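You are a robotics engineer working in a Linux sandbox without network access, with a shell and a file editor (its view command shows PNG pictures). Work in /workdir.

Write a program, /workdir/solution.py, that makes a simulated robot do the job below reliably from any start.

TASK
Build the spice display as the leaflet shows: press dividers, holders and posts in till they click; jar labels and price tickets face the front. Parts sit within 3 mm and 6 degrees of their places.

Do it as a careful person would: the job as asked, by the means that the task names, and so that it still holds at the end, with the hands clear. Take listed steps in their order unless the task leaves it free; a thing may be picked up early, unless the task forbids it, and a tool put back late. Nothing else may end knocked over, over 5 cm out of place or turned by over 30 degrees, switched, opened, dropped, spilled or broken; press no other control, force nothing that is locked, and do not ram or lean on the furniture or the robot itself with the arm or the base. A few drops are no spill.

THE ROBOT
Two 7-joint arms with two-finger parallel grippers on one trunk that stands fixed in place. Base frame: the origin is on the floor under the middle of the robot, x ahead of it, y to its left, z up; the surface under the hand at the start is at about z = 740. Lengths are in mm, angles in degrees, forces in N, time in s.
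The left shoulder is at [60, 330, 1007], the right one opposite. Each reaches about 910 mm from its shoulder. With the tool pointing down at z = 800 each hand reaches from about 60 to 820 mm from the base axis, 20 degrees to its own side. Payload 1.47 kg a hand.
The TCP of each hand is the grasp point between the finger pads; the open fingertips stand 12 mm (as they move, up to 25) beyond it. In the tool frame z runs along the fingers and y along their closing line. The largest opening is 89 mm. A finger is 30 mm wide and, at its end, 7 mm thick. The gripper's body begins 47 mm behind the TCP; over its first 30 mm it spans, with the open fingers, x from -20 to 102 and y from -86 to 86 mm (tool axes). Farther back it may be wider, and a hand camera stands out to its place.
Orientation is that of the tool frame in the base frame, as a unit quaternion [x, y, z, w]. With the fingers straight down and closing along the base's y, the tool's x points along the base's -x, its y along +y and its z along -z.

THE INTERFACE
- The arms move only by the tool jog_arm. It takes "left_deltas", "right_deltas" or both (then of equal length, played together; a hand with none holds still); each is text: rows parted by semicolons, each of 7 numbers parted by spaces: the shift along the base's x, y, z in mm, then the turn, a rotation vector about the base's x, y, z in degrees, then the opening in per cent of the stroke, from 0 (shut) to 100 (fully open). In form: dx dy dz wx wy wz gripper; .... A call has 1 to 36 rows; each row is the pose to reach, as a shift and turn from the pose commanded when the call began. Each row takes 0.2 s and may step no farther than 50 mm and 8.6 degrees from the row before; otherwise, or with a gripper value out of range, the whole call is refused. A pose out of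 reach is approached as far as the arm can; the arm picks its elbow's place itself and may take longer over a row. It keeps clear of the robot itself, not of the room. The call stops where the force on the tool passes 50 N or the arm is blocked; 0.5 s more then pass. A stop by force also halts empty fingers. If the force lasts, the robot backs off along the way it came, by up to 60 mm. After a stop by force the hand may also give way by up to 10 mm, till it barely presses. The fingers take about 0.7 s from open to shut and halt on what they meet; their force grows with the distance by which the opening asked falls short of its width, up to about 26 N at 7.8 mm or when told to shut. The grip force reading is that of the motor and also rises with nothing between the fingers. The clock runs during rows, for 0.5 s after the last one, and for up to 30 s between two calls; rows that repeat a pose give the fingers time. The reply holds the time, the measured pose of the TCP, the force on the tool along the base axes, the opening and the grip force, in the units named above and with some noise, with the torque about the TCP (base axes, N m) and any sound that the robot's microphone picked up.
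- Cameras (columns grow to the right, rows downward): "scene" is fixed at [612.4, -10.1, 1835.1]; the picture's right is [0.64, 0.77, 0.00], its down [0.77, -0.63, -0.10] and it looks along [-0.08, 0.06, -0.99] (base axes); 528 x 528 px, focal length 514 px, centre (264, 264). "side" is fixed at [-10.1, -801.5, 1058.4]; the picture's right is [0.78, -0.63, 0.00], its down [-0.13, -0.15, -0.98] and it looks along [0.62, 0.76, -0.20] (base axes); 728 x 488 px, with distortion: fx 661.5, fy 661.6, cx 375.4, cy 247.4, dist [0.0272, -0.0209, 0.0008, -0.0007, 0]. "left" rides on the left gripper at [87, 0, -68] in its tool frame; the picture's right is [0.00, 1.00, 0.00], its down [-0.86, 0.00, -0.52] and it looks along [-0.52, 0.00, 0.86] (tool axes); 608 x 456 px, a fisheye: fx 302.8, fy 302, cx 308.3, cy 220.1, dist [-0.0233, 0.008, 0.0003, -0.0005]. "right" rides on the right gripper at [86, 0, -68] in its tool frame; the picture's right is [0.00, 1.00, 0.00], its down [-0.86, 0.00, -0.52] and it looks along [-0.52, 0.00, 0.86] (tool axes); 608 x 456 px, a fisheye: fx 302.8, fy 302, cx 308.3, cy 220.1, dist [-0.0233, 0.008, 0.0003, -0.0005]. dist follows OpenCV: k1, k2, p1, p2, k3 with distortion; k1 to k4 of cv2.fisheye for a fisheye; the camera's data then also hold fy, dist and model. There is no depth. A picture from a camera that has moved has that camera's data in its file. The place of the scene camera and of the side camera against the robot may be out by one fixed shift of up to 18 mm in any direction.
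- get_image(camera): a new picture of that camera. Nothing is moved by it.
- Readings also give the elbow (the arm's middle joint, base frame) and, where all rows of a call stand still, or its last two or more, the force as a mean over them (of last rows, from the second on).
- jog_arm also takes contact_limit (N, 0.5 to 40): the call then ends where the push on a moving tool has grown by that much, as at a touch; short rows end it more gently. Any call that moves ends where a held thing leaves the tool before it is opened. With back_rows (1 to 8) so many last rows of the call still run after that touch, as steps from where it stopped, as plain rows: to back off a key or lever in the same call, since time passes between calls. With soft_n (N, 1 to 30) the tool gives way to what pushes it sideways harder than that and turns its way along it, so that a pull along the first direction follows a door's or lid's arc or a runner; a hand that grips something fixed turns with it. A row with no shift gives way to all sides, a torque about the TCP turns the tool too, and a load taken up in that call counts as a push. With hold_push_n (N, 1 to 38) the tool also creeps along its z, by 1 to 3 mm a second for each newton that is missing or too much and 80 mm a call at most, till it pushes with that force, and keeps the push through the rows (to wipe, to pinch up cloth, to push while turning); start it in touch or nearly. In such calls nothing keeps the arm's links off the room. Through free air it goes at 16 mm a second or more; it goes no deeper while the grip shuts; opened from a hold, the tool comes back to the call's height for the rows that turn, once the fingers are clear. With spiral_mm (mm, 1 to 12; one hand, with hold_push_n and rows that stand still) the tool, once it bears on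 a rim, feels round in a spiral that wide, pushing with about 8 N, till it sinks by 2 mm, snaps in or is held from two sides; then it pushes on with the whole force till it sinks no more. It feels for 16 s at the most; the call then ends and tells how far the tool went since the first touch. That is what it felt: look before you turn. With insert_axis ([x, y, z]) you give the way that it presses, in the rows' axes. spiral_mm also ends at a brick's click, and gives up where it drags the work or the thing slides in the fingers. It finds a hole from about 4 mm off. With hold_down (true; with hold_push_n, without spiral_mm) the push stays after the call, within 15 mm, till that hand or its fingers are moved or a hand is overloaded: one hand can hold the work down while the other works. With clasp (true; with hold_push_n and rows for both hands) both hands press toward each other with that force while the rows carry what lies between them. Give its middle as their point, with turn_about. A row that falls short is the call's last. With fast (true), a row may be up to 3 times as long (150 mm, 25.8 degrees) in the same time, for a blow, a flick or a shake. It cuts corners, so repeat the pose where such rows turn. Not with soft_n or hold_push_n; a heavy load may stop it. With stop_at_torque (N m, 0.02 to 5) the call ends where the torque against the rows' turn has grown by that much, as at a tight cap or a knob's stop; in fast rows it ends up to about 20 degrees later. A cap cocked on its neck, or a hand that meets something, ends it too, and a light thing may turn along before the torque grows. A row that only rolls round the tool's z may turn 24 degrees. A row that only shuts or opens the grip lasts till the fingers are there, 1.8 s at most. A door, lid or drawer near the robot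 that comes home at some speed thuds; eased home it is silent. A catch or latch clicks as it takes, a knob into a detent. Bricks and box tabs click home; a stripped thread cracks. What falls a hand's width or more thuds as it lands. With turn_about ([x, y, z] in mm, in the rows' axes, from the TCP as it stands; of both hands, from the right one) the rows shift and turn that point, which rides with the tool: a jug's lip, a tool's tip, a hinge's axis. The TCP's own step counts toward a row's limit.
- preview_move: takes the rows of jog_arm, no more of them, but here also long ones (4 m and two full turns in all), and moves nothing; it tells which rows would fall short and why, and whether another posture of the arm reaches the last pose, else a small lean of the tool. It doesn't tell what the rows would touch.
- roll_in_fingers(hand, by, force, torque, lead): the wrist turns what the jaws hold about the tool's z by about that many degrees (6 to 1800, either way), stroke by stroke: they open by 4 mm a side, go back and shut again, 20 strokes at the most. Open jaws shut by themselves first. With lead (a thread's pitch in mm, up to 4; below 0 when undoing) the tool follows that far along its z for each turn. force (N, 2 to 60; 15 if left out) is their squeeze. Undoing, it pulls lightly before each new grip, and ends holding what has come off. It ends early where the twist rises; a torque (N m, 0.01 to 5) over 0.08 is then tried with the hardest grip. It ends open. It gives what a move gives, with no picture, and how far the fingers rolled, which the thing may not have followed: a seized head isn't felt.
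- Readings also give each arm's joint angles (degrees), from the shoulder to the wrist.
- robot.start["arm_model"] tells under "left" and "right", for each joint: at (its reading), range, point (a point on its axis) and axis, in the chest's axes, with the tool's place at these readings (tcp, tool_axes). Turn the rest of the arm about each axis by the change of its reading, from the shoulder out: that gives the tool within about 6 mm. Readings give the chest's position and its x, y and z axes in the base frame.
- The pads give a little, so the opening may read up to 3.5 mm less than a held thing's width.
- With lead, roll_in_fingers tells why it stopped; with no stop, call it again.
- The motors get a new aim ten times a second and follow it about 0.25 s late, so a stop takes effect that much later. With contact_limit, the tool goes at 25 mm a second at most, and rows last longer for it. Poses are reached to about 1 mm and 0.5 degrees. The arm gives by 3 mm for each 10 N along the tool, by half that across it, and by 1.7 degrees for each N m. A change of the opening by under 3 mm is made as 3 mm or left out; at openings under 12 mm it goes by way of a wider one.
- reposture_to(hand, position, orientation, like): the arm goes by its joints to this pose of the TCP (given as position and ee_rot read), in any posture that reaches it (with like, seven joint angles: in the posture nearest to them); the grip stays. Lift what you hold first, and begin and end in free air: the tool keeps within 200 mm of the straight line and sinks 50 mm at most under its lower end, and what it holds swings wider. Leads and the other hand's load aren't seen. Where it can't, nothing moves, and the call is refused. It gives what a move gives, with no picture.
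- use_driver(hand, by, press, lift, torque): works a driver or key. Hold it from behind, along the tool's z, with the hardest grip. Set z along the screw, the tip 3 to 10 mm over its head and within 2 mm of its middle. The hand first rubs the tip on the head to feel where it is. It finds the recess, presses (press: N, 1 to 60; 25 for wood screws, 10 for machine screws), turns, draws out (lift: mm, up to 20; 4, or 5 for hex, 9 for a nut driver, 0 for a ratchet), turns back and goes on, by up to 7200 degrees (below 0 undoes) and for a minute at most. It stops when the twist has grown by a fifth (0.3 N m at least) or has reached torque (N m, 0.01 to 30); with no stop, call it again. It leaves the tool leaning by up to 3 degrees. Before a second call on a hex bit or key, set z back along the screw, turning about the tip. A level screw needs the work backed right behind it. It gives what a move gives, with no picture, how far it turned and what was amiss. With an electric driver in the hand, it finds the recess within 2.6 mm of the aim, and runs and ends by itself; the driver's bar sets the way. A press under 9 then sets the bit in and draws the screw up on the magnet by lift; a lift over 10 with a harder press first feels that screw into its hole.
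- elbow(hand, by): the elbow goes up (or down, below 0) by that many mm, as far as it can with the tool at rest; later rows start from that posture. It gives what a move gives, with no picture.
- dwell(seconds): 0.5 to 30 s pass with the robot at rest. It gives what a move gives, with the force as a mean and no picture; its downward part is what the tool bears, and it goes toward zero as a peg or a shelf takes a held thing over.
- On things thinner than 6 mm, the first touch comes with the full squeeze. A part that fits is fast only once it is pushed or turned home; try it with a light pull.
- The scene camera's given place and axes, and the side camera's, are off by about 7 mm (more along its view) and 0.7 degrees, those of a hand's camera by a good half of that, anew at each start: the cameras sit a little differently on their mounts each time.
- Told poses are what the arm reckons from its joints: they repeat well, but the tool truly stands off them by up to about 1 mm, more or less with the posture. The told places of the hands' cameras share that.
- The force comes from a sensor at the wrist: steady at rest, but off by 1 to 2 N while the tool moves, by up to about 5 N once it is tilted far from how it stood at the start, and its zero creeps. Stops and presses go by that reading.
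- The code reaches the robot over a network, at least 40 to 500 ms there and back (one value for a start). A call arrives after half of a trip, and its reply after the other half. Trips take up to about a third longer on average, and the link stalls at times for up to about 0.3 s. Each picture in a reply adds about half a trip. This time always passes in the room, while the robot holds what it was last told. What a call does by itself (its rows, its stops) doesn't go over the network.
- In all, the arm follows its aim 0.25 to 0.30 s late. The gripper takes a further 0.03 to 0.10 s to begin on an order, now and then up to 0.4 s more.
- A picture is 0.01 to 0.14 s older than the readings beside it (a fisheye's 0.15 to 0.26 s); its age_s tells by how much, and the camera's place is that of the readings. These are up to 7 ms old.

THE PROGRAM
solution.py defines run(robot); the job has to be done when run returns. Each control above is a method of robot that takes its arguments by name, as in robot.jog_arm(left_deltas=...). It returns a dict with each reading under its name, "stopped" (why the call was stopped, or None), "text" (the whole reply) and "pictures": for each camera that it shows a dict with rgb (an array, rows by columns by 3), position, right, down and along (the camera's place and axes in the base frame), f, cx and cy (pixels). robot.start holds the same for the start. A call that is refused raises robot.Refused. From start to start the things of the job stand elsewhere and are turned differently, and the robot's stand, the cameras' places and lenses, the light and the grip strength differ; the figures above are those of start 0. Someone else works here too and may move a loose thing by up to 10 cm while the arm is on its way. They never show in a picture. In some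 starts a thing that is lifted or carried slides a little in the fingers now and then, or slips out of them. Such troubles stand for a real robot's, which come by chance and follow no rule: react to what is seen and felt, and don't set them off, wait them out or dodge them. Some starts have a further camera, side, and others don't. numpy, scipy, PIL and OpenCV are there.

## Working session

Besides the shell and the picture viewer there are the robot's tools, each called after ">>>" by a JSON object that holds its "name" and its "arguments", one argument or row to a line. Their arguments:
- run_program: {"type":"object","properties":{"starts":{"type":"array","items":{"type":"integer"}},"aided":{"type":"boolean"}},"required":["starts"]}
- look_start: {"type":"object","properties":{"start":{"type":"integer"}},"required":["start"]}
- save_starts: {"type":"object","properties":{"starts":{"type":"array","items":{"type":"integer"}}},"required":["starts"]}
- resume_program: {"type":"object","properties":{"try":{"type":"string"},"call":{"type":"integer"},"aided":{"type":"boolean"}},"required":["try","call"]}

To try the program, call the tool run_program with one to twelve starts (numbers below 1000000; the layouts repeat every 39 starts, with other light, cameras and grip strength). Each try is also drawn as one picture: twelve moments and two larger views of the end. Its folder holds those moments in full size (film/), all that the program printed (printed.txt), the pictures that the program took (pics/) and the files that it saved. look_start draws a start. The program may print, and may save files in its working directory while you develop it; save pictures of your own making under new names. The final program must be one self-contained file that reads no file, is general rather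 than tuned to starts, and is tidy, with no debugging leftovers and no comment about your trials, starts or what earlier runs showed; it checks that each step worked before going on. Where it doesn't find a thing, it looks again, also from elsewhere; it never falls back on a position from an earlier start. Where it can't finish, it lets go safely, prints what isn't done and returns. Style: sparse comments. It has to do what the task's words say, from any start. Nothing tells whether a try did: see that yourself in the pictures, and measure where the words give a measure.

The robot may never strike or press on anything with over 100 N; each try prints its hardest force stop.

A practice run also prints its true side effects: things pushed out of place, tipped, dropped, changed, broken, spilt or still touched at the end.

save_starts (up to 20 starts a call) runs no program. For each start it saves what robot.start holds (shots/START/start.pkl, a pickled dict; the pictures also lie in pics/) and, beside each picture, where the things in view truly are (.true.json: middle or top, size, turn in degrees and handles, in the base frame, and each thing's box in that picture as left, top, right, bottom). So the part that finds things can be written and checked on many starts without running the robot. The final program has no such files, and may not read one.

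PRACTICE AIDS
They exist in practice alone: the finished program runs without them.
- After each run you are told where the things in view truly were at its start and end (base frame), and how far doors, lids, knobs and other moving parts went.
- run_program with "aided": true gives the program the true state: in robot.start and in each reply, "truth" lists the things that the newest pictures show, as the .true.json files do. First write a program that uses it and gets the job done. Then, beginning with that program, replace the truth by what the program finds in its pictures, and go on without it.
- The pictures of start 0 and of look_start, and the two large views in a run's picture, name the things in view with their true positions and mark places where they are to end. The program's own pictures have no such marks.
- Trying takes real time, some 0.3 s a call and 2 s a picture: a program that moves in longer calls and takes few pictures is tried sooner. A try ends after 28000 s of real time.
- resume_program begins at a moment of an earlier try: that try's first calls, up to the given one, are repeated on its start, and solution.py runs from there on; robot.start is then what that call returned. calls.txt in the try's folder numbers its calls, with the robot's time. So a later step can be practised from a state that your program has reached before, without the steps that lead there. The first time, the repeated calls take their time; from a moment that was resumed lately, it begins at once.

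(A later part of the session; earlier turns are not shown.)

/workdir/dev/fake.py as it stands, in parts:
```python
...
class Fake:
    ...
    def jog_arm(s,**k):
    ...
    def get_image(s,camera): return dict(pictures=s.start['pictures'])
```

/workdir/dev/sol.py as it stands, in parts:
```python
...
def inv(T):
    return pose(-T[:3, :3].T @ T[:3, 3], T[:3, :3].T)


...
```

```bash
cd /workdir; cat src/f_job.py dev/hooks.py dev/off.py dev/fake.py dev/t_plan.py dev/layouts.py dev/build.py
```

```text
# ---------------------------------------------------------------- the job

# How far above its seat a part first meets what takes it.
ENTRY = {'divider': 8, 'post': 10, 'holder': 8, 'ticket': 18, 'jar': 40, 'sign': 18}
PRESSED = ('divider', 'post', 'holder')


def offset(part, goal):
    """How far the part's lower end is from where the goal has it, and by how many degrees it is turned."""
    foot = part.shape.corners[part.shape.corners[:, 2] <= 0]
    if part.kind in ROUND:
        foot = np.array([[0, 0, part.shape.lo[2]]])
    degrees = angle(part.pose[:3, 2], goal[:3, 2]) if part.kind == 'post' else norm(rotvec(part.pose @ inv(goal)))
    return norm(moved(part.pose, foot) - moved(goal, foot)).max(), degrees


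class Job(Scene):
    def steps(self):
        """The leaflet's steps, each as (kind, colour, place on the base)."""
        lanes = list(zip(self.lanes, LANES))
        outer_first = [lanes[0], lanes[2], lanes[1]]
        return ([('divider', None, p) for p in DIVIDER_PLACES] + [('post', None, p) for p in POST_PLACES]
                + [('holder', None, (HOLDER_X, y, 0)) for y in LANES]
                + [('ticket', colour, (HOLDER_X, y, TICKET_Z)) for colour, y in lanes]
                + [('jar', colour, (x, y, 0)) for x in JAR_ROWS for colour, y in outer_first] + [('sign', None, SIGN_PLACE)])

    def plan_for(self, part, goals, without=None):
        holder = next((arm for arm in self.arms if arm.held is part), None)
        holding = None
        if holder:
            holding = Stance(holder, Grasp(part.kind, inv(holder.grip), holder.width), part.pose, False)
            holding.cost = holding.extra = 0.0
            holding.grasp.possible = True
        return plan(self.arms, part, goals, [t for t in self.known(part) if t is not without], holding)

    def install(self, kind, colour, place):
        part, reason = None, ''
        for _ in range(8):
            goal = self.base.pose @ pose(place)
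            try:
                part = part or self.choose(kind, colour, goal)
                arm, stance = self.fetch(part, [goal])
                self.seat(arm, stance)
                self.inspect(part, stance.where, arm)
                return
            except Trouble as trouble:
                reason = str(trouble)
                note('TROUBLE', reason)  #dev
                self.recover(isinstance(trouble, Slipped))
        raise Trouble(reason)

    def choose(self, kind, colour, goal):
        """Of the parts that would do, the easiest."""
        spare = [t for t in self.parts if (t.kind, t.colour) == (kind, colour) and not t.placed]
        costs = [p.cost if t.pose is not None and (p := self.plan_for(t, [goal])) else 99 for t in spare]
        return spare[int(np.argmin(costs))]

    def fetch(self, part, goals):
        """Brings the part into a hand that can set it down at one of the goals; returns the arm and its stance there."""
        for _ in range(8):
            if part.pose is None:
                self.hunt(part)
            if not any(arm.held is part for arm in self.arms):
                self.study(part)
            way = self.plan_for(part, goals)
            if way is None:
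                self.make_way(part, goals)
                continue
            note('plan', part, part.pose, way.cost, way.pick.arm.side, pt(way.pick.tcp), way.pick.gap, way.place.arm.side, pt(way.place.tcp), way.place.gap)  #dev
            if way.pick.arm.held is part or self.pick(part, way.pick):
                if way.meet is not None:
                    self.hand_over(part, way)
                return way.place.arm, way.place
        raise Trouble(f'the {part} could not be taken up')

    def pick(self, part, stance):
        """Takes the part up, unless a last look shows that it has moved."""
        arm, grasp = stance.arm, stance.grasp
        arm.set_gap(stance.gap)
        arm.travel(stance.hover())
        view = arm.look()
        if not self.confirm(part, view):
            part.pose = None
            return False
        self.review([view], part)
        options = [Stance(arm, grasp, part.pose @ flat(0, 0, 0, yaw), False) for yaw in TURNS.get(part.kind, (0,))]
        now = min(options, key=lambda s: norm(rotvec(s.tcp @ inv(stance.tcp))))
        if (norm((now.tcp - stance.tcp)[:3, 3]) > 6 or norm(rotvec(now.tcp @ inv(stance.tcp))) > 16
                or now.judge(self.known(part)) == np.inf):
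            return False
        arm.set_gap(now.gap)
        arm.settle(now.hover())
        self.grasp(arm, part, now.tcp, grasp)
        if arm.feel(now.way * max(12, 36 * (part.kind == 'post')), 25, 5):
            self.let_go(arm, now.gap, now.way)
            raise Trouble(f'the {part} would not come up')
        return True

    def grasp(self, arm, part, tcp, grasp):
        start, opening = arm.pose, arm.opening
        touched = arm.feel((tcp - start)[:3, 3], 7, 5) and norm((tcp - arm.pose)[:3, 3]) > 3
        if not touched:
            arm.set_gap(0, 3)
        if touched or not max(grasp.width - 4.5, .6) < arm.gap < grasp.width + 2.5:
            missed = f'the fingers did not close on the {part} ({arm.gap:.1f} mm)'
            arm.set_gap(opening * STROKE / 100, 2)
            arm.line(start)
            if part is not arm.other.held:
                part.last, part.pose = part.centre, None
            raise Trouble(missed)
        arm.held, arm.grip, arm.width = part, inv(arm.pose) @ tcp @ inv(grasp.tcp), grasp.width
        part.placed, part.views = False, []

    def let_go(self, arm, gap, way):
        """Opens and draws back till the fingertips are clear of the part."""
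        part, arm.held = arm.held, None
        arm.set_gap(gap, 3)
        reach = (moved(part.pose, part.shape.corners) @ way).max() - (moved(arm.pose, gripper(round(gap)).corners) @ way).min()
        arm.line(shifted(arm.pose, way * min(reach + 25, 75)), 12)

    def hand_over(self, part, way):
        giver, taker, grasp = way.pick.arm, way.place.arm, way.place.grasp
        if not taker.parked():
            taker.park()
        giver.travel(way.meet @ inv(giver.grip))
        taker.set_gap(grasp.width + 16)
        taker.travel(backed(part.pose @ grasp.tcp, 55))
        self.measure(giver, [giver.look(), taker.look()], 1)
        taker.settle(backed(part.pose @ grasp.tcp, 45))
        self.grasp(taker, part, part.pose @ grasp.tcp, grasp)
        self.let_go(giver, giver.width + 16, -giver.pose[:3, 2])
        giver.park()

    def measure(self, arm, views, doubt):
        """Finds how the part sits in the fingers."""
        part = arm.held
        spread = np.array([3, 1, 4, 1.5, 4, 2]) * doubt
        T, met, length = fit(part, views, self.known(part), spread, arm.pose[:3, :3])
        if met > .4 and length > 40:
            part.pose = T
            if part.kind == 'jar':
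                degrees, margin = label_turn(part, T, views, self.known(part))
                note('label', degrees, margin)  #dev
                part.pose = T @ flat(0, 0, 0, degrees * (margin > 1.5))
            arm.grip = inv(arm.pose) @ part.pose
        return met > .4 and length > 40

    def observe(self, arm, part, goal, points=None):
        """The other hand's view of the goal, across the line on which the fingers close if it can be had."""
        line = arm.pose[:3, 1]
        azimuth = np.degrees(np.arctan2(line[1], line[0]))
        azimuths = [azimuth, azimuth + 180]
        if part.kind == 'jar':
            azimuths = yaw_of(goal) + np.array([125, -125])
        return arm.other.watch(moved(goal, (0, 0, 30)), azimuths, 38, 220 + 80 * (part.kind == 'sign'), points, 75)

    def align(self, arm, goal):
        """Brings the held part just over its goal, as both hands' cameras see it."""
        part = arm.held
        for i in range(4):
            over = shifted(goal, (ENTRY[part.kind] + (6 if i else 14)) * Z)
            if i == 0 and norm((over - part.pose)[:2, 3]) > 10:
                arm.travel(over @ inv(arm.grip))
            arm.settle(over @ inv(arm.grip))
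            low = part.shape.skin[part.shape.skin[:, 2] < 25]
            views = [view for view in (self.observe(arm, part, goal, moved(part.pose, low[::9, :3] * (0, 0, 1) - 3 * Z)), arm.look()) if view]
            seen = self.measure(arm, [self.anchor(view) for view in views], .5 if i else 1)
            distance, degrees = offset(part, over)
            note('align', i, part.pose, distance, degrees, seen, len(views))  #dev
            if arm.gap < arm.width - 5:
                raise Slipped(f'the {part} slipped out')
            if distance < 2 and degrees < 2:
                break
        arm.settle(shifted(goal, (ENTRY[part.kind] + 3) * Z) @ inv(arm.grip))

    def seat(self, arm, stance):
        part, goal = arm.held, stance.where
        for attempt in range(4):
            self.align(arm, goal)
            free = arm.weigh()
            home = self.press(arm, goal, attempt) if part.kind in PRESSED else self.lower(arm, goal, free)
            self.relax(arm, free)
            note('seat', part, home, part.pose, goal)  #dev
            if home:
                self.let_go(arm, stance.gap, Z)
                return
            arm.line(shifted(arm.pose, (goal[2, 3] + ENTRY[part.kind] + 10 - part.pose[2, 3]) * Z), 8)
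        raise Trouble(f'the {part} would not go in')

    def press(self, arm, goal, attempt):
        """Pushes the part in till it clicks."""
        clicks = self.clicks
        if attempt % 2:
            arm.jog([arm.pose] * 3, hold_push_n=26, spiral_mm=3, insert_axis=[0, 0, -1])
        else:
            arm.feel((goal[2, 3] - arm.held.pose[2, 3] - 20) * Z, 22 + 4 * attempt, 1.5)
        return self.clicks > clicks

    def lower(self, arm, goal, free):
        """Sets the part down gently; tells whether it came to rest at the goal's height."""
        height = lambda: arm.held.pose[2, 3] - goal[2, 3]
        touched = arm.feel((2 - height()) * Z, 4, 3)
        while not touched and height() > -5:
            touched = arm.feel(-1.2 * Z, 4, .6) or arm.force[2] - free[2] > 2.5
        return height() < 3.5

    def relax(self, arm, free):
        for _ in range(4):
            push = arm.weigh() - free
            if norm(push - 1.5 * Z) < 3:
                break
            arm.jog([shifted(arm.pose, (push - 1.5 * Z) * (.12, .12, .3))] * 2)

    def inspect(self, part, goal, arm):
        """Checks by sight that the part is where it belongs."""
        views = [self.anchor(view) for view in (self.observe(arm, part, goal), arm.look()) if view]
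        others = self.known(part)
        seen = Sighting(Blotch(part, views, others), others, goal, (1.5, 1.5, 1, 1.5, 1.5, 2))
        part.pose, part.views = seen.pose, views
        self.read_print(part)
        distance, degrees = offset(part, goal)
        note('inspect', part, part.pose, distance, degrees, seen.worth)  #dev
        part.pose, part.placed = goal, True

    def make_way(self, part, goals):
        raise Trouble(f'no way to grip the {part}')

    def recover(self, dropped):
        for arm in self.arms:
            if arm.held and dropped:
                part = arm.held
                part.last = part.centre
                self.let_go(arm, arm.width + 16, Z)
                part.pose = None


def run(robot):
    job = Job(robot)
    try:
        job.survey()
        for step in job.steps():
            job.install(*step)
    except Trouble as trouble:
        print('Not finished:', trouble)
    for arm in job.arms:
        arm.park()


# ---------------------------------------------------------------- development hooks
import os, pickle, time, copy
DEV = dict(n=0, calls=0, truth=None, t=0, on=os.path.basename(os.getcwd()) != 'workdir', rig=None, cpu=time.process_time())
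np.set_printoptions(suppress=True, linewidth=200)


def log(*a):
    if DEV['on']:
        with open('log.txt', 'a') as f:
            print(*a, file=f)
    elif DEV.get('echo'):
        print(*a)


def ps(T):
    if T is None: return 'None'
    return '(%.1f %.1f %.1f y%.1f t%.1f)' % (*T[:3, 3], yaw_of(T), angle(T[:3, 2], Z))


def pt(T):
    return '(%.1f %.1f %.1f y%.0f t%.0f)' % (*T[:3, 3], np.degrees(np.arctan2(-T[0, 1], T[1, 1])), angle(T[:3, 2], -Z))


def freeze(things):
    return [(t.kind, t.colour, None if t.pose is None else t.pose.copy(), t.placed) for t in things]


def note(what, *a):
    if what == 'call':
        rig, control, arguments, reply = a
        DEV['calls'] += 1; DEV['t'] = reply['t']; DEV['rig'] = rig
        side = arguments.get('hand') or ('left' if 'left_deltas' in arguments else 'right' if 'right_deltas' in arguments else None)
        extra = [l for l in reply['text'].split('\n') if l and not l.startswith(('left_', 'right_', 'chest', 't:', 'left joints', 'right joints', 'stopped'))]
        opts = {k: v for k, v in arguments.items() if 'deltas' not in k and k not in ('hand', 'position', 'orientation', 'like')}
        for arm in rig.arms:
            if arm.side == side or side is None and arm.held:
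                log('  #%d t%.0f %s %s %s F%s g%.1f q%s' % (DEV['calls'], reply['t'], control[:3], arm.side[0], pt(arm.pose), arm.force.round(1), arm.gap,
                    np.degrees(arm.q).round().astype(int).tolist()), opts or '', reply['stopped'] or '', extra or '')
    elif what == 'look':
        arm, view = a
        view.id = DEV['n']; DEV['n'] += 1; DEV['calls'] += 1
        if not DEV['on']: return
        rig = arm.rig if isinstance(arm, Arm) else arm
        name = arm.side if isinstance(arm, Arm) else 'scene'
        d = {k: v for k, v in view.__dict__.items() if k not in ('blockers', 'maps', 'rgb')}
        d.update(jpg=cv2.imencode('.png', view.rgb)[1], name=name, things=freeze(rig.things), truth=DEV['truth'], table=rig.table,
                 arms=[(x.pose, x.q, x.gap, x.held and rig.things.index(x.held)) for x in rig.arms])
        pickle.dump(d, open('v%03d.pkl' % view.id, 'wb'))
        log('  #%d view %d %s eye %s' % (DEV['calls'], view.id, name, view.eye.round()))
    else:
        log(what, *[ps(x) if isinstance(x, np.ndarray) and x.shape == (4, 4) else np.round(x, 2) if isinstance(x, (np.ndarray, float)) else str(x) for x in a])


def _picture(self, camera):
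    reply = self.robot.get_image(camera=camera)
    DEV['truth'] = reply.get('truth')
    return reply['pictures'][camera]


Rig.picture = _picture
# offline helpers: load recorded views, overlays
import sys, glob, json; sys.path.insert(0,'/workdir/dev')
from fake import *
from cam import sheet
_rig=Rig(Fake(0))
def load1(f):
    d=pickle.load(open(f,'rb')); v=View.__new__(View); v.__dict__.update(d); v.rgb=cv2.imdecode(d['jpg'],1); v.maps={}; v.blockers=[]
    for a,(T,q,gap,_) in zip(_rig.arms,d['arms']):
        a.pose,a.q,a.gap=T,q,gap; v.blockers+=a.bodies(camera=a.side!=d['name'])
    return v
def load(run,ids=None):
    fs=sorted(glob.glob(f'/workdir/runs/{run}/v[0-9]*.pkl'))
    return [load1(f) for f in (fs if ids is None else [fs[i] for i in ids])]
def things_of(v):
    out=[]
    for k,c,T,p in v.things:
        if k in SHAPES: t=Thing(k,T,c); t.placed=p; out.append(t)
    return out
def draw(v,things,scale=2,crop=None,flip=True):
    im=cv2.resize(v.rgb,None,fx=scale,fy=scale,interpolation=cv2.INTER_CUBIC)
    for t in things:
        if t.pose is None: continue
        E=t.shape.edges; T=inv(t.pose); eye=moved(T,v.eye); w=eye-E[:,:3]
        f1,f2=(E[:,6:9]*w).sum(1)>0,(E[:,9:12]*w).sum(1)>0; c=(E[:,6:9]*E[:,9:12]).sum(1)
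        k=(f1!=f2)|(f1&f2&((c<.8)|(c>.9999))); P=E[k,:3]; P=P[~t.shape.hides(eye,P,-.15)]
        for u in v.project(moved(t.pose,P)): cv2.circle(im,tuple(np.round(((u+.5)*scale-.5)*4).astype(int)),2,(255,0,255),-1,cv2.LINE_AA,2)
    if crop is not None:
        c,r=crop; u=(v.project(np.asarray(c,float))+.5)*scale; im=cv2.getRectSubPix(im,(int(2*r*scale),int(2*r*scale*.8)),tuple(map(float,np.round(u))))
    return np.ascontiguousarray(im[::-1,::-1]) if flip and v.fisheye is not None else im
def set9():
    D=pickle.load(open('/workdir/dev/set9.pkl','rb'))
    for V,B in D.values():
        for v in V:
            for a,(T,q,gap,_) in zip(_rig.arms,v.arms): a.pose,a.q,a.gap=T,q,gap; v.blockers+=a.bodies(camera=a.side!=v.name)
    return D
NAMES={'header sign':('sign',None,27.5),'lane divider':('divider',None,16),'ticket holder':('holder',None,6),'red price ticket':('ticket','red',18),'yellow price ticket':('ticket','yellow',18),'green price ticket':('ticket','green',18),
 'chilli flake jar':('jar','red',42),'five spice jar':('jar','yellow',42),'green pepper jar':('jar','green',42)}
def true_things(truths):
    T={}
    for L in truths:
        for t in L or []: T[(t['name'],tuple(t['centre']))]=t
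    out=[]
    for t in T.values():
        if t['name'] in NAMES:
            k,c,h=NAMES[t['name']]; x=Thing(k,flat(*t['centre'][:2],t['centre'][2]-h,t['yaw']+90),c); x.tilt=t['tilt']; x.mid=np.array(t['centre']); out.append(x)
    return out
def true_mats(things):
    d=[t for t in things if t.kind=='divider']; k=[t for t in things if t.kind=='ticket']
    return [Thing(n,flat(*np.mean([t.pose[:3,3] for t in L],0)[:2],752,yaw_of(L[0].pose))@flat(x,0,0)) for n,L,x in (('parts mat',d,80),('jar mat',k,100))]
from cam import shots
def old(run,i,D):
    s=shots(run)[i]; v=View(s['pic']); h=s['cam']; ref=[w for w in D[0][0] if w.name==h][0]; L=s['last']
    v.anchor=pose(L[h+'_position'],v.pose[:3,:3]); v.pose=v.anchor@inv(ref.anchor)@ref.pose; v.white=ref.white; v.id=i; v.name=h
    for a in _rig.arms: a.read(L); v.blockers+=a.bodies(camera=a.side!=h)
    return v
# offline kinematic stand-in for the robot (no pictures, no contact)
import sys; sys.path.insert(0,'/workdir/dev')
from sol import *
class Fake:
    class Refused(Exception): pass
    def __init__(s,start=0):
        s.start=pickle.load(open(f'/workdir/shots/{start}/start.pkl','rb')); s.r=dict(s.start); s.rig=Rig(s); s.arms={a.side:a for a in s.rig.arms}; s.t=0; s.width={}
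    def put(s,a,T,q):
        a.pose,a.q=T,q; h=a.side
        s.r.update({h+'_position':T[:3,3].tolist(),h+'_ee_rot':Rotation.from_matrix(T[:3,:3]).as_quat().tolist(),h+'_joint angles':np.degrees(q).tolist(),'t':s.t,'text':'','stopped':None})
    def jog_arm(s,**k):
        h='left' if 'left_deltas' in k else 'right'; a=s.arms[h]; rows=np.array([r.split() for r in k[h+'_deltas'].split(';')],float)
        assert len(rows)<=36; q=a.q; last=a.pose
        for r in rows:
            T=pose(a.pose[:3,3]+r[:3],turn(r[3:6],1)@a.pose[:3,:3])
            if norm(T[:3,3]-last[:3,3])>50 or norm(rotvec(T@inv(last)))>8.6: raise s.Refused('step %s'%r)
            q=a.solve(T,q); last=T
            if q is None: raise s.Refused('short')
        s.t+=.2*len(rows)+.8; s.r[h+'_finger_gap']=max(rows[-1,6]*.888,s.width.get(h,0)); s.put(a,T,q); return dict(s.r)
    def reposture_to(s,hand,position,orientation,like):
        s.t+=3; s.put(s.arms[hand],pose(position,Rotation.from_quat(orientation).as_matrix()),np.radians(like)); return dict(s.r)
    def dwell(s,seconds): s.t+=seconds; return dict(s.r)
    def get_image(s,camera): return dict(pictures=s.start['pictures'])
# offline: plan all 19 steps on the true layouts
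from layouts import *
def world(s):
    job=Job(Fake(s)); TT=layout(s); M=true_mats(TT)
    B=flat(round((M[0].pose[0,3]+2)/50)*50+18,round((M[0].pose[1,3]-10)/50)*50+310,758)
    job.base=Thing('base',B); job.mats={m.kind:m for m in M}; job.things+=[job.base,*M,Thing('leaflet',B@flat(165,0,-18,8*(-1)**s))]; job.lanes=list(COLOURS)
    for t in TT:
        p=next(p for p in job.parts if (p.kind,p.colour)==(t.kind,t.colour) and p.pose is None)
        R=turn(Z,yaw_of(t.pose))
        if t.tilt>45: R=R@turn(Y,90)
        p.pose=pose(t.mid-R@p.shape.centre,R) if t.tilt>45 else t.pose
    P=[p for p in job.parts if p.kind=='post']
    for p,x in zip(P,MAT_POSTS): p.pose=M[0].pose@pose(x)
    for p in job.parts:
        if p.pose is None: p.pose=M[0].pose@flat(75,-160,-6,37*s)@pose(R=turn(Y,90))
    return job
if __name__=='__main__':
  for s in map(int,sys.argv[1:]):
    job=world(s); out=[]; t0=time.time()
    for kind,c,place in job.steps():
        goal=job.base.pose@pose(place); part=job.choose(kind,c,goal); w=job.plan_for(part,[goal])
        out.append(kind[0]+('NONE' if w is None else '%.1f%s%.0f/%.0f'%(w.cost,w.pick.arm.side[0].upper()+(w.place.arm.side[0].upper() if w.meet is not None else ''),w.pick.tilt,w.place.tilt)))
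        part.pose,part.placed=goal,True
    print(s,job.base.pose[:2,3].astype(int),' '.join(out),'%.0fs'%(time.time()-t0),flush=True)
# true layouts from the saved starts (third holder and posts at their mat slots unless truth shows otherwise)
import sys; sys.path.insert(0,'/workdir/dev')
from off import *
def layout(s):
    L=[json.load(open(f)) for f in glob.glob(f'/workdir/shots/{s}/pics/*.true.json')]
    L=[l if isinstance(l,list) else l.get('things',l) for l in L]
    TT=true_things(L)
    return TT
if __name__=='__main__':
    for s in range(39):
        TT=layout(s); M=true_mats(TT)
        print(s,len(TT),[ps(m.pose) for m in M],[(t.kind[0],t.mid.tolist(),t.tilt,round(yaw_of(t.pose))) for t in TT if t.kind=='sign' or t.kind=='holder' and t.tilt>5])
# usage: build.py [final] [extra module]   -> /workdir/solution.py (dev build keeps '#dev' lines and appends dev/hooks.py)
import sys, glob, re
final = 'final' in sys.argv
text = ''.join(open(f).read() for f in sorted(glob.glob('/workdir/src/*.py')))
if final:
    text = ''.join(l for l in text.splitlines(True) if '#dev' not in l)
    assert 'note(' not in text
else:
    text += open('/workdir/dev/hooks.py').read()
    open('/workdir/dev/sol.py', 'w').write(text)
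    for f in sys.argv[1:]: text += '\n' + open(f).read()
compile(text, 'solution.py', 'exec')
open('/workdir/solution.py', 'w').write(text)
print(len(text.splitlines()), 'lines')
```

```bash
cd /workdir; ls runs | tail -5; ls runs/*010* | head -30; ls runs/010*/ | wc -l; head -c 1500 runs/010*/calls.txt
```

```text
009_start36
009_start37
009_start4
009_start9
010_start13
calls.txt
film
film.png
log.txt
pics
printed.txt
solution.py
v000.pkl
v001.pkl
v002.pkl
v003.pkl
v004.pkl
v005.pkl
v006.pkl
v007.pkl
v008.pkl
v009.pkl
v010.pkl
v011.pkl
v012.pkl
v013.pkl
v014.pkl
v015.pkl
v016.pkl
v017.pkl
v018.pkl
v019.pkl
v020.pkl
v021.pkl
v022.pkl
67
1 5.3 s jog_arm
2 6.8 s jog_arm
3 7.9 s jog_arm
4 9.8 s reposture_to
5 15.2 s jog_arm
6 16.7 s jog_arm
7 17.8 s jog_arm
8 19.7 s reposture_to
9 19.8 s get_image
10 25.5 s jog_arm
11 26.6 s jog_arm
12 26.8 s get_image
13 30.1 s jog_arm
14 31.1 s jog_arm
15 31.3 s get_image
16 37.3 s jog_arm
17 40.6 s jog_arm
18 41.7 s jog_arm
19 41.8 s get_image
20 47.2 s jog_arm
21 48.5 s jog_arm
22 49.7 s jog_arm
23 51.3 s reposture_to
24 56.2 s jog_arm
25 57.3 s jog_arm
26 57.4 s get_image
27 60.5 s jog_arm
28 61.6 s jog_arm
29 61.7 s get_image
30 64.8 s jog_arm
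31 65.9 s jog_arm
32 66.1 s get_image
33 69.0 s jog_arm
34 70.0 s jog_arm
35 70.2 s get_image
36 75.9 s jog_arm
37 81.2 s jog_arm
38 82.3 s jog_arm
39 82.5 s get_image
40 86.0 s jog_arm
41 86.2 s get_image
42 88.9 s jog_arm
43 92.6 s jog_arm
44 94.5 s jog_arm
45 95.9 s reposture_to
46 100.9 s jog_arm
47 102.0 s jog_arm
48 102.2 s get_image
49 108.0 s jog_arm
50 111.8 s jog_arm
51 112.9 s jog_arm
52 113.0 s get_image
53 118.1 s jog_arm
54 119.2 s jog_arm
55 120.6 s reposture_to
56 126.0 s jog_arm
57 127.7 s jog_arm
58 128.8 s jog_arm
59 129.0 s get_image
60 134.8 s jog_arm
61 138.2 s jog_arm
62 139.3 s jog_arm
63 139.4 s get_image
64 145.0 s jog_arm
65 148.1 s jog_arm
66 149.2 s jog_arm
67 149.3 s get_image
68 153.0 s jog_arm
69 154.2 s jog_arm
70 154.3 s get_image
71 158.0 s jog_arm
72 159.2 s jog_arm
73 159.3 s get_image
74 162.2 s jog_arm
75 163.3 s jog_arm
76 163.4 s get_image
77 166.0 s jog_arm
78 171.1 s jog_arm
79 174.6 s jog_
```

```bash
cd /workdir; f=$(ls -d runs/010*); grep -n "" $f/log.txt | grep -v "^[0-9]*:fit\|^[0-9]*:sight" | sed -n 1,135p | cut -c1-170
```

```text
1:  #1 t5 jog l (495.6 387.1 1014.6 y165 t0) F[ 0.3  0.1 -0.3] g88.8 q[44, -11, -48, 117, -9, 71, -16]   
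2:  #2 t7 jog l (499.5 400.7 1017.7 y-180 t0) F[0.  0.2 0.1] g88.8 q[41, -9, -47, 115, -7, 71, -3]   
3:  #3 t8 jog l (499.7 399.5 1016.4 y-180 t0) F[-0.1  0.2  0.1] g88.8 q[41, -9, -47, 115, -7, 71, -3]   
4:  #4 t10 rep l (499.6 399.2 1016.6 y-180 t0) F[ 0.1  0.2 -0.1] g88.8 q[-9, -6, 0, 116, 0, 71, -9]   
5:  #5 t15 jog r (495.6 -378.7 1019.3 y-165 t0) F[-0.5 -0.6  0.3] g88.8 q[44, -11, -47, 116, -8, 72, -14]   
6:  #6 t17 jog r (499.4 -400.0 1017.4 y180 t0) F[-0.1  0.   0.2] g88.8 q[41, -9, -47, 115, -7, 71, -3]   
7:  #7 t18 jog r (500.0 -400.0 1016.7 y-180 t0) F[0.1 0.  0.1] g88.8 q[41, -10, -47, 116, -7, 71, -4]   
8:  #8 t20 rep r (500.1 -399.7 1016.9 y-180 t1) F[ 0.  -0.2  0.2] g88.8 q[-9, -6, 0, 116, 0, 70, -10]   
9:  #9 view 0 scene eye [ 626.  177. 1805.]
10:  #10 t26 jog l (530.3 132.9 956.5 y-41 t35) F[0.2 0.5 0.3] g88.8 q[-2, -8, 24, 139, 43, 19, 125]   
11:  #11 t27 jog l (528.9 132.8 957.1 y-40 t35) F[0.3 0.5 0.1] g88.8 q[-2, -8, 24, 139, 43, 19, 126]   
12:  #12 view 1 left eye [444. 204. 964.]
13:  #13 t30 jog l (569.8 99.4 940.7 y-106 t10) F[0.1 0.3 0. ] g88.8 q[2, 19, 22, 100, 4, 62, 94]   
14:  #14 t31 jog l (568.4 99.3 940.6 y-105 t10) F[ 0.2  0.4 -0.2] g88.8 q[2, 18, 21, 100, 4, 61, 96]   
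15:  #15 view 2 left eye [593. 193. 994.]
16:  #16 t37 jog l (557.4 76.4 956.3 y88 t10) F[ 0.   0.  -0.1] g88.8 q[-3, 31, 43, 84, -25, 84, -50]   
17:  #17 t41 jog l (633.0 23.8 961.1 y4 t2) F[0.1 0.3 0. ] g88.8 q[-2, 47, 55, 66, -39, 82, -129]   
18:  #18 t42 jog l (633.5 22.6 962.1 y4 t2) F[ 0.   0.3 -0.1] g88.8 q[-2, 48, 54, 65, -38, 83, -129]   
19:  #19 view 3 left eye [ 545.   15. 1029.]
20:  #20 t47 jog l (505.4 383.8 1014.4 y173 t0) F[ 0.3  0.2 -0.1] g88.8 q[-44, -7, 35, 115, 4, 70, -18]   
21:  #21 t48 jog l (499.9 400.1 1017.6 y180 t1) F[ 0.   0.3 -0.1] g88.8 q[-50, -8, 39, 115, 5, 72, -13]   
22:  #22 t50 jog l (499.8 400.3 1016.9 y180 t0) F[ 0.   0.3 -0.1] g88.8 q[-50, -8, 38, 115, 6, 71, -14]   
23:  #23 t51 rep l (499.8 399.9 1017.0 y180 t0) F[ 0.   0.3 -0.1] g88.8 q[-11, -6, 2, 116, 0, 71, -9]   
24:  #24 t56 jog l (578.9 40.5 940.7 y54 t10) F[-0.2  0.5 -0.3] g88.8 q[15, 26, 23, 88, -22, 68, -82]   
25:  #25 t57 jog l (578.1 39.5 940.8 y54 t10) F[ 0.   0.3 -0.2] g88.8 q[15, 26, 23, 89, -22, 68, -82]   
26:  #26 view 4 left eye [522. -40. 994.]
27:  #27 t60 jog l (545.8 120.6 938.4 y0 t25) F[ 0.1  0.3 -0.1] g88.8 q[0, 0, 26, 130, -23, 29, -136]   
28:  #28 t62 jog l (545.9 120.4 937.2 y0 t25) F[0.1 0.2 0.1] g88.8 q[0, 1, 26, 130, -23, 29, -136]   
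29:  #29 view 5 left eye [438. 119. 963.]
30:  #30 t65 jog l (610.1 353.6 953.2 y60 t15) F[ 0.2  0.1 -0.4] g88.8 q[-10, 11, 12, 108, -19, 55, -108]   
31:  #31 t66 jog l (611.2 352.4 954.2 y60 t15) F[ 0.   0.4 -0.3] g88.8 q[-9, 11, 12, 108, -19, 56, -107]   
32:  #32 view 6 left eye [561. 264. 998.]
33:  #33 t69 jog l (487.6 338.6 957.2 y15 t35) F[ 0.2  0.3 -0.1] g88.8 q[-6, -25, 6, 157, -23, 16, -145]   
34:  #34 t70 jog l (488.8 339.7 958.5 y15 t35) F[ 0.2  0.3 -0.1] g88.8 q[-6, -25, 5, 157, -23, 15, -146]   
35:  #35 view 7 left eye [382. 311. 965.]
36:  #36 t76 jog l (472.0 348.8 985.4 y-177 t50) F[-0.2  0.4 -0.5] g88.8 q[-21, 36, 28, 73, -10, 125, 14]   
37:  #37 t81 jog l (593.6 363.9 1009.8 y-15 t5) F[ 0.1  0.2 -0.2] g88.8 q[-11, 7, 7, 102, 1, 66, 160]   
38:  #38 t82 jog l (593.6 364.2 1011.1 y-15 t5) F[0.  0.5 0. ] g88.8 q[-11, 7, 7, 102, 1, 66, 161]   
39:  #39 view 8 left eye [ 504.  387. 1073.]
40:  #40 t86 jog l (630.1 507.2 958.0 y-90 t10) F[ 0.1  0.5 -0.1] g88.8 q[-30, 29, 13, 80, 3, 75, 70]   
41:  #41 view 9 left eye [ 629.  605. 1011.]
42:  #42 t89 jog l (629.9 507.1 1062.7 y-90 t10) F[ 0.   0.6 -0.3] g88.8 q[-29, 31, 12, 60, 3, 93, 72]   
43:  #43 t93 jog l (499.8 399.9 1063.3 y180 t0) F[-0.1  0.5 -0.2] g88.8 q[-30, -7, 20, 108, 2, 78, -11]   
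44:  #44 t94 jog l (499.2 399.6 1017.3 y-180 t0) F[ 0.   0.5 -0.1] g88.8 q[-30, -7, 20, 115, 3, 71, -11]   
45:  #45 t96 rep l (499.1 399.6 1017.8 y-180 t0) F[-0.1  0.5 -0.1] g88.8 q[-8, -6, -1, 115, 0, 71, -9]   
46:  #46 t101 jog r (542.2 -3.6 956.4 y52 t35) F[-0.2 -0.3  0.2] g88.8 q[8, 6, 26, 126, 28, 17, 137]   
47:  #47 t102 jog r (543.3 -4.4 957.3 y52 t35) F[-0.1 -0.4  0. ] g88.8 q[8, 6, 26, 126, 27, 18, 138]   
48:  #48 view 10 right eye [472. -90. 963.]
49:  #49 t108 jog r (449.2 -27.1 946.3 y-142 t40) F[-0.6  0.  -0.1] g88.8 q[13, 46, 35, 62, -7, 114, 3]   
50:  #50 t112 jog r (579.9 101.6 941.5 y-44 t10) F[-0.6  0.   0. ] g88.8 q[22, 53, 46, 53, -45, 87, -78]   
51:  #51 t113 jog r (580.6 102.8 940.8 y-44 t10) F[-0.2 -0.5  0.1] g88.8 q[22, 53, 46, 53, -45, 87, -79]   
52:  #52 view 11 right eye [511. 172. 993.]
53:  #53 t118 jog r (500.1 -399.4 1017.2 y-180 t0) F[-0.2  0.1  0.1] g88.8 q[-35, -7, 24, 115, 3, 71, -11]   
54:  #54 t119 jog r (499.2 -400.0 1016.8 y-180 t0) F[-0.4 -0.1  0.4] g88.8 q[-35, -7, 24, 116, 3, 70, -12]   
55:  #55 t121 rep r (499.4 -399.7 1016.1 y-180 t0) F[-0.2  0.   0.2] g88.8 q[-14, -6, 4, 116, 1, 70, -10]   
56:  #56 t126 jog r (616.6 -29.0 969.0 y-17 t1) F[ 0.4 -0.3 -0.1] g88.8 q[12, 34, 24, 73, -14, 75, -127]   
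57:  #57 t128 jog r (632.8 24.1 962.7 y7 t2) F[-0.4  0.   0.2] g88.8 q[18, 45, 26, 56, -20, 80, -146]   
58:  #58 t129 jog r (633.8 24.1 961.8 y7 t2) F[-0.3 -0.1  0.2] g88.8 q[18, 46, 26, 55, -20, 81, -147]   
59:  #59 view 12 right eye [ 544.   16. 1027.]
60:  #60 t135 jog r (538.4 0.9 948.4 y-160 t6) F[-0.2 -0.3 -0.1] g88.8 q[28, 23, 6, 89, 4, 68, 12]   
61:  #61 t138 jog r (566.9 40.4 940.3 y116 t10) F[-0.3 -0.3  0.2] g88.8 q[36, 32, -4, 79, 13, 69, 91]   
62:  #62 t139 jog r (567.0 41.0 941.5 y116 t10) F[-0.1  0.1 -0.1] g88.8 q[36, 32, -4, 78, 13, 70, 91]   
63:  #63 view 13 right eye [609. -48. 994.]
64:  #64 t145 jog r (552.2 95.1 939.3 y-76 t16) F[-0.1  0.2 -0.2] g88.8 q[35, 37, 16, 73, -27, 72, -46]   
65:  #65 t148 jog r (546.0 120.8 937.3 y-0 t25) F[-0.1  0.   0.2] g88.8 q[27, 30, 26, 90, -41, 52, -108]   
66:  #66 t149 jog r (545.9 120.8 937.3 y-0 t25) F[-0.3  0.1  0.2] g88.8 q[27, 30, 26, 90, -41, 52, -108]   
67:  #67 view 14 right eye [437. 123. 962.]
68:  #68 t153 jog r (599.8 -178.4 970.0 y-75 t0) F[-0.3 -0.1  0.2] g88.8 q[2, 18, 16, 94, -5, 69, -86]   
69:  #69 t154 jog r (599.9 -177.2 968.7 y-75 t0) F[ 0.  -0.3  0.2] g88.8 q[2, 18, 16, 94, -5, 68, -86]   
70:  #70 view 15 right eye [ 580.  -92. 1038.]
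71:  #71 t158 jog r (479.5 -223.9 958.3 y0 t35) F[0.  0.1 0. ] g88.8 q[2, -25, 14, 156, -15, 14, -150]   
72:  #72 t159 jog r (479.7 -224.8 958.2 y-0 t35) F[ 0.   0.2 -0.2] g88.8 q[2, -25, 14, 156, -15, 14, -150]   
73:  #73 view 16 right eye [ 369. -222.  964.]
74:  #74 t162 jog r (570.8 -221.2 989.0 y-15 t10) F[-0.3 -0.2  0.2] g88.8 q[6, 17, 4, 90, 3, 82, -155]   
75:  #75 t163 jog r (570.4 -220.9 988.6 y-15 t10) F[-0.4  0.   0. ] g88.8 q[7, 17, 4, 91, 3, 81, -155]   
76:  #76 view 17 right eye [ 498. -199. 1071.]
77:  #77 t166 jog r (569.8 -221.1 1063.0 y-15 t10) F[-0.4 -0.3  0.2] g88.8 q[6, 17, 5, 78, 3, 93, -154]   
78:  #78 t171 jog r (605.0 -313.7 1062.8 y-177 t16) F[-0.2  0.1  0.3] g88.8 q[4, 5, -8, 98, 15, 68, -10]   
79:  #79 t175 jog r (625.6 -365.6 1063.2 y90 t10) F[-0.1 -0.1  0. ] g88.8 q[7, 20, -20, 76, 16, 87, 78]   
80:  #80 t177 jog r (624.6 -366.1 958.3 y90 t10) F[-0.3 -0.2  0.4] g88.8 q[8, 21, -19, 92, 18, 70, 74]   
81:  #81 view 18 right eye [ 623. -465. 1010.]
82:  #82 t181 jog r (500.2 -399.4 1016.9 y-180 t0) F[-0.2 -0.3 -0.1] g88.8 q[6, -6, -14, 115, -1, 71, -8]   
83:  #83 t182 jog r (500.4 -400.4 1016.9 y180 t0) F[-0.2  0.   0.2] g88.8 q[5, -7, -14, 116, -1, 70, -8]   
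84:calibrated [ 3.06 -3.05 -1.14  0.16  0.21 -0.22 -1.98 -6.23 -1.58  0.03  0.01  0.3 ] [14, 16, 14, 14, 14, 14, 14, 14, 16, 14] 0.08
91:lanes [93.  2.  0.  0. 86.  0.  0.  0. 94.]
120:print red jar (597.4 440.7 752.0 y-20.8 t0.1) 10.55
121:found red jar (597.4 440.7 752.0 y-20.8 t0.1) 1.05
150:print red jar (698.5 360.7 751.8 y19.3 t0.2) 4.5
151:found red jar (698.5 360.7 751.8 y19.3 t0.2) 0.97
180:print yellow jar (598.0 360.2 751.8 y25.9 t0.3) 0.77
181:found yellow jar (598.0 360.2 751.8 y25.9 t0.3) 1.05
200:print yellow jar (698.3 279.7 751.5 y-95.5 t0.2) 0.13
201:found yellow jar (698.3 279.7 751.5 y-95.5 t0.2) 1.0
230:print green jar (597.9 280.0 751.8 y-14.7 t0.1) 0.44
231:found green jar (597.9 280.0 751.8 y-14.7 t0.1) 1.0
260:print green jar (698.0 440.9 752.1 y-5.9 t0.2) 4.48
261:found green jar (698.0 440.9 752.1 y-5.9 t0.2) 1.0
282:print sign (664.9 -240.0 751.3 y-0.2 t0.8) 13.34
283:found sign (664.9 -240.0 751.3 y-0.2 t0.8) 1.17
320:print red ticket (497.7 280.2 752.0 y0.7 t0.1) 12.83
321:found red ticket (497.7 280.2 752.0 y0.7 t0.1) 1.01
350:print green ticket (497.5 360.5 751.8 y-0.0 t0.0) 11.52
351:found green ticket (497.5 360.5 751.8 y-0.0 t0.0) 1.11
352:  #84 t211 jog l (629.8 341.8 966.9 y-30 t0) F[-0.1  0.6 -0.1] g88.8 q[2, 19, -4, 92, 1, 68, 148]   
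353:  #85 t212 jog l (630.0 340.8 967.7 y-30 t0) F[ 0.   0.5 -0.1] g88.8 q[2, 20, -4, 91, 1, 69, 148]   
354:  #86 view 19 left eye [ 553.  387. 1037.]
355:  #87 t215 jog l (597.1 424.4 936.7 y-90 t10) F[0.1 0.6 0. ] g88.8 q[-14, 18, 1, 99, 11, 66, 72]   
356:  #88 t216 jog l (597.1 423.2 937.9 y-90 t10) F[ 0.1  0.6 -0.1] g88.8 q[-14, 17, 1, 100, 11, 66, 72]   
357:  #89 view 20 left eye [599. 524. 989.]
382:print yellow ticket (500.0 443.1 751.8 y-0.5 t0.3) 0.0
383:found yellow ticket (500.0 443.1 751.8 y-0.5 t0.3) 1.04
384:layout 
385:red jar (597.4 440.7 752.0 y-20.8 t0.1) 
386:red jar (698.5 360.7 751.8 y19.3 t0.2) 
387:yellow jar (598.0 360.2 751.8 y25.9 t0.3) 
388:yellow jar (698.3 279.7 751.5 y-95.5 t0.2) 
389:green jar (597.9 280.0 751.8 y-14.7 t0.1) 
390:green jar (698.0 440.9 752.1 y-5.9 t0.2) 
391:sign (664.9 -240.0 751.3 y-0.2 t0.8) 
392:divider (517.8 -161.8 751.9 y0.0 t0.2) 
393:divider (517.8 -213.8 752.1 y-0.0 t0.1) 
394:divider (517.5 -265.5 752.2 y-0.3 t0.0) 
395:divider (517.5 -317.5 751.9 y-0.4 t0.1) 
396:post (715.7 -180.3 761.8 y-0.2 t0.1) 
397:post (715.4 -299.9 761.8 y-0.2 t0.1) 
398:holder (612.9 -158.3 751.8 y0.0 t0.1) 
399:holder (612.7 -240.2 751.8 y-0.3 t0.1) 
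400:holder (612.1 -321.8 752.1 y-0.2 t0.1) 
401:red ticket (497.7 280.2 752.0 y0.7 t0.1) 
402:yellow ticket (500.0 443.1 751.8 y-0.5 t0.3) 
403:green ticket (497.5 360.5 751.8 y-0.0 t0.0) 
404:base (617.7 60.1 757.8 y-0.1 t0.0) 
405:zone (602.1 70.6 758.0 y0.0 t0.0) 
406:parts mat (597.4 -240.2 751.8 y-0.2 t0.0) 
407:jar mat (597.3 360.3 751.8 y-0.0 t0.0) 
```

```bash
cd /workdir; f=$(ls -d runs/010*); grep -v "^fit\|^sight" $f/log.txt | sed -n 137,200p | cut -c1-215
```

```text
plan divider (517.8 -161.8 751.9 y0.0 t0.2) 0.91 right (514.0 -161.9 796.4 y-180 t15) 31 right (606.0 147.2 802.3 y180 t15) 21
  #90 t220 jog r (500.1 -400.3 1017.1 y180 t0) F[-0.5 -0.1  0.1] g30.8 q[5, -7, -14, 116, -1, 70, -8]   
  #91 t222 jog r (513.6 -161.9 849.7 y-180 t15) F[-0.5 -0.1  0.1] g30.8 q[18, 6, 3, 136, -13, 25, 32]   
  #92 t224 jog r (514.6 -162.7 849.5 y-180 t15) F[-0.6 -0.1  0.3] g30.8 q[18, 6, 3, 136, -13, 25, 32]   
  #93 view 21 right eye [ 589. -163.  938.]
  #94 t225 jog r (514.4 -162.5 849.4 y-180 t15) F[-0.5 -0.2  0.2] g30.8 q[18, 6, 3, 136, -13, 25, 32]   
  #95 t226 jog r (513.7 -162.4 849.5 y180 t15) F[-0.4  0.1  0.1] g30.8 q[18, 5, 3, 137, -13, 24, 32]   
  #96 t227 jog r (514.2 -163.5 849.2 y-180 t15) F[-0.3 -0.1  0.2] g30.8 q[18, 6, 3, 137, -12, 24, 31]   
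  #97 t228 jog r (514.2 -163.5 849.2 y179 t15) F[-0.4 -0.4  0.1] g30.8 q[18, 5, 3, 137, -11, 24, 31]   
  #98 t231 jog r (513.1 -161.6 796.5 y179 t15) F[-0.3 -0.2  0.3] g30.8 q[19, 13, 1, 138, -16, 16, 35] {'contact_limit': 7}  
  #99 t233 jog r (513.1 -161.9 796.5 y180 t15) F[-0.1 -0.8  0.2] g4.8 q[19, 13, 0, 138, -17, 15, 36]   
  #100 t235 jog r (513.2 -162.5 808.5 y180 t15) F[-0.3 -0.2 -0.1] g4.8 q[19, 11, 1, 138, -15, 17, 35] {'contact_limit': 25}  
  #101 t237 jog r (513.8 -161.4 839.1 y180 t15) F[-0.2 -0.1 -0.3] g4.8 q[18, 7, 3, 137, -12, 22, 32]   
  #102 t240 jog r (604.7 147.1 838.4 y180 t15) F[-0.6 -0.3  0.1] g4.8 q[41, 52, 5, 65, -18, 54, 53]   
  #103 t241 jog r (605.0 147.0 823.6 y-180 t16) F[-0.3 -0.2  0. ] g4.8 q[41, 52, 5, 66, -18, 51, 54]   
  #104 t242 jog r (605.1 148.4 824.9 y180 t15) F[-0.1 -0.4 -0.4] g4.8 q[41, 53, 5, 65, -18, 53, 54]   
  #105 t244 jog r (605.2 147.2 824.4 y-180 t15) F[-0.5 -0.2 -0.1] g4.8 q[41, 52, 5, 67, -18, 51, 53]   
  #106 t245 jog r (605.2 147.3 824.6 y180 t15) F[-0.2 -0.1 -0.2] g4.8 q[41, 53, 5, 65, -18, 52, 54]   
  #107 view 22 right eye [679. 146. 913.]
align 0 (615.2 148.0 782.5 y-1.4 t3.8) 8.44 4.03 True 1
  #108 t247 jog r (597.0 146.7 813.2 y-179 t19) F[-0.1 -0.2  0.1] g4.8 q[43, 50, 3, 72, -21, 46, 57]   
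  #109 view 23 right eye [665. 148. 906.]
align 1 (609.9 147.3 771.6 y-0.0 t0.6) 0.73 0.6 True 1
  #110 t249 jog r (596.3 147.4 811.6 y-179 t19) F[-0.7  0.5  2.5] g4.8 q[44, 50, 2, 73, -22, 45, 58]   
  #111 t250 jog r (596.8 147.0 811.3 y-180 t19) F[-0.7  0.   4.2] g4.8 q[43, 50, 2, 72, -21, 46, 58]   
  #112 t252 jog r (596.4 147.3 811.5 y-179 t19) F[-1.   0.8  5.4] g4.8 q[43, 50, 2, 73, -22, 45, 57]   
  #113 t253 dwe r (596.4 147.2 811.5 y-179 t19) F[-1.   0.8  5.3] g4.8 q[43, 50, 2, 73, -22, 45, 57] {'seconds': 0.5}  
  #114 t257 jog r (598.2 147.1 808.1 y-179 t20) F[-0.9 -0.5  1.5] g4.8 q[44, 50, 1, 74, -22, 44, 58] {'contact_limit': 22} stopped in row 16 (right hand): the force on the tool changed by as much as was asked; the c
  #115 t258 dwe r (598.5 147.4 808.1 y-179 t20) F[-0.6 -0.4  0.7] g4.8 q[44, 50, 1, 73, -22, 44, 58] {'seconds': 0.5}  
  #116 t259 jog r (598.9 147.8 808.1 y-179 t20) F[-0.5 -0.4  2.9] g4.8 q[44, 50, 2, 73, -22, 44, 58]   
  #117 t260 dwe r (598.9 147.8 808.1 y-179 t20) F[-0.4 -0.2  2.8] g4.8 q[44, 50, 2, 73, -22, 44, 58] {'seconds': 0.5}  
  #118 t261 jog r (599.3 148.3 808.1 y-179 t20) F[-0.2  0.4  4.3] g4.8 q[44, 51, 2, 73, -22, 44, 58]   
  #119 t262 dwe r (599.3 148.5 808.0 y-179 t20) F[-0.5  0.3  4.2] g4.8 q[44, 51, 2, 73, -22, 44, 58] {'seconds': 0.5}  
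seat divider False (613.3 149.3 766.8 y0.1 t1.0) (609.8 147.1 757.8 y-0.1 t0.0)
  #120 t264 jog r (598.9 147.1 812.9 y-179 t20) F[-0.2  0.1 -0.2] g4.8 q[44, 50, 2, 73, -22, 44, 58]   
  #121 t265 jog r (597.2 147.1 821.9 y-179 t19) F[-0.4  0.  -0.3] g4.8 q[43, 50, 2, 72, -21, 46, 57]   
  #122 t266 jog r (595.8 146.5 821.7 y-180 t19) F[-0.1  0.  -0.1] g4.8 q[44, 49, 2, 73, -21, 46, 58]   
  #123 t267 jog r (596.4 146.9 820.8 y-179 t19) F[-0.3  0.  -0.1] g4.8 q[43, 49, 2, 73, -21, 46, 57]   
  #124 view 24 right eye [664. 149. 914.]
align 0 (615.5 146.9 777.4 y0.4 t0.2) 6.35 0.52 True 1
  #125 t270 jog r (591.3 147.0 816.0 y-180 t19) F[-0.2  0.  -0.2] g4.8 q[44, 49, 2, 74, -21, 46, 58]   
  #126 t271 jog r (590.6 146.8 814.8 y-180 t19) F[-0.2  0.  -0.6] g4.8 q[44, 49, 2, 74, -21, 46, 58]   
  #127 t272 jog r (590.6 147.9 814.9 y-179 t19) F[-0.3 -0.1 -0.4] g4.8 q[44, 50, 2, 74, -22, 46, 58]   
  #128 view 25 right eye [658. 151. 908.]
align 1 (610.7 147.9 771.5 y0.2 t0.6) 1.38 0.65 True 1
  #129 t274 jog r (589.7 146.7 812.7 y-180 t19) F[ 0.   0.2 -0.1] g4.8 q[44, 49, 2, 74, -21, 45, 58]   
  #130 t275 jog r (590.1 146.3 811.7 y-179 t19) F[-0.5  0.  -0.3] g4.8 q[44, 49, 2, 75, -22, 44, 58]   
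  #131 t276 jog r (589.2 147.5 812.6 y-179 t19) F[-0.3  0.1  0. ] g4.8 q[44, 49, 2, 75, -22, 45, 58]   
  #132 t277 dwe r (589.1 147.4 812.4 y-179 t19) F[-0.4  0.1 -0.1] g4.8 q[44, 49, 2, 75, -22, 45, 58] {'seconds': 0.5}  
  #133 t295 jog r (591.7 145.7 807.7 y-179 t20) F[-0.7 -0.2  7.5] g4.8 q[44, 49, 1, 75, -22, 43, 58] {'hold_push_n': 26, 'spiral_mm': 3, 'insert_axis': [0, 0, -1]}  ['the right tool went since the first touch: [1.6,
  #134 t296 dwe r (590.8 145.5 807.5 y-179 t20) F[0.5 0.2 7.4] g4.8 q[45, 49, 1, 76, -22, 43, 58] {'seconds': 0.5}  
  #135 t297 jog r (590.2 145.6 807.7 y-179 t20) F[-1.3 -0.9  7.2] g4.8 q[45, 49, 1, 76, -22, 43, 59]   
  #136 t298 dwe r (590.1 145.6 807.7 y-179 t20) F[-0.8 -0.5  6.4] g4.8 q[45, 49, 1, 76, -22, 43, 58] {'seconds': 0.5}  
  #137 t299 jog r (590.1 145.5 807.7 y-179 t20) F[-0.2  0.1  4.7] g4.8 q[44, 49, 1, 76, -22, 43, 58]   
  #138 t301 dwe r (590.1 145.5 807.7 y-179 t20) F[-0.2  0.1  4.7] g4.8 q[44, 49, 1, 76, -22, 43, 58] {'seconds': 0.5}  
  #139 t302 jog r (590.2 145.4 807.7 y-179 t20) F[0.8 0.7 3.4] g4.8 q[44, 49, 1, 76, -22, 43, 58]   
  #140 t303 dwe r (590.2 145.4 807.7 y-179 t20) F[0.6 0.7 3.4] g4.8 q[44, 49, 1, 76, -22, 43, 58] {'seconds': 0.5}  
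seat divider False (610.9 145.8 764.6 y-0.1 t0.5) (609.8 147.1 757.8 y-0.1 t0.0)
  #141 t305 jog r (588.8 144.6 816.8 y-179 t19) F[-0.4 -0.2 -0.4] g4.8 q[44, 48, 1, 76, -21, 44, 58]   
  #142 t306 jog r (589.2 146.8 823.3 y-179 t19) F[-0.2  0.1 -0.2] g4.8 q[44, 48, 1, 75, -21, 46, 58]   
  #143 t307 jog r (589.4 146.8 823.3 y-179 t19) F[-0.1 -0.1  0. ] g4.8 q[44, 48, 2, 74, -20, 46, 57]   
  #144 t308 jog r (590.1 146.8 822.6 y-179 t19) F[-0.4  0.  -0.3] g4.8 q[44, 48, 1, 74, -21, 46, 58]   
  #145 view 26 right eye [657. 148. 916.]
align 0 (611.8 147.2 779.9 y-0.0 t1.7) 2.5 1.68 True 1
```

```bash
cd /workdir; cat > solution.py <<'EOF'
import time, numpy as np, os
from scipy.spatial.transform import Rotation as Ro
def run(robot):
    f=open('log.txt','w'); t0=time.time()
    def P(*a): print(*a,file=f,flush=True)
    P('start',t0,os.cpu_count(),os.getpid())
    cmd=np.array(robot.start['right_position'],float)
    def jog(rows,tag,**k):
        nonlocal cmd
        w=time.time()
        r=robot.jog_arm(right_deltas=';'.join('%f %f %f 0 0 0 100'%tuple(x) for x in rows),**k)
        cmd=cmd+rows[-1]
        e=(Ro.from_quat(r['right_ee_rot'])*Ro.from_quat(robot.start['right_ee_rot']).inv()).as_rotvec(degrees=True)
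        P(tag,'t%.1f w%.2f'%(r['t'],time.time()-w),cmd.round(2),(np.array(r['right_position'])-cmd).round(2),e.round(2),r['right_joint angles'])
    def dwell(s):
        w=time.time(); r=robot.dwell(seconds=s); P('dwell','t%.1f w%.2f'%(r['t'],time.time()-w),(np.array(r['right_position'])-cmd).round(2))
    d=np.array([600,-20,930.])-cmd
    jog([d*i/10 for i in range(1,11)]+[d],'go')
    dwell(.5); dwell(2)
    for i in range(3): jog([np.zeros(3)],'zero')
    for i in range(10): jog([np.array([.3,0,0])],'x+')
    for i in range(10): jog([np.array([-.3,0,0])],'x-')
    for i in range(6): jog([np.array([0,.5,0])],'y+')
    for i in range(6): jog([np.array([0,-.5,0])],'y-')
    for n in (1,3,6):
        for s in (1,-1): jog([np.array([0,0,-8.*s])]*n,'z%d'%n)
    for s in (1,-1): jog([np.array([0,0,-2.*s*i]) for i in (1,2,3,4,5,6,6,6)],'feel',contact_limit=10)
    for i in range(2):
        w=time.time(); robot.get_image(camera='right'); P('pic w%.2f'%(time.time()-w))
    w=time.time(); c=time.process_time(); a=np.random.rand(300,300)
    for i in range(300): a@a
    x=0
    for i in range(5000000): x+=i
    P('cpu',time.time()-w,time.process_time()-c)
    dwell(10)
    P('end',time.time(),time.time()-t0)
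EOF
```

```text
(no output)
```

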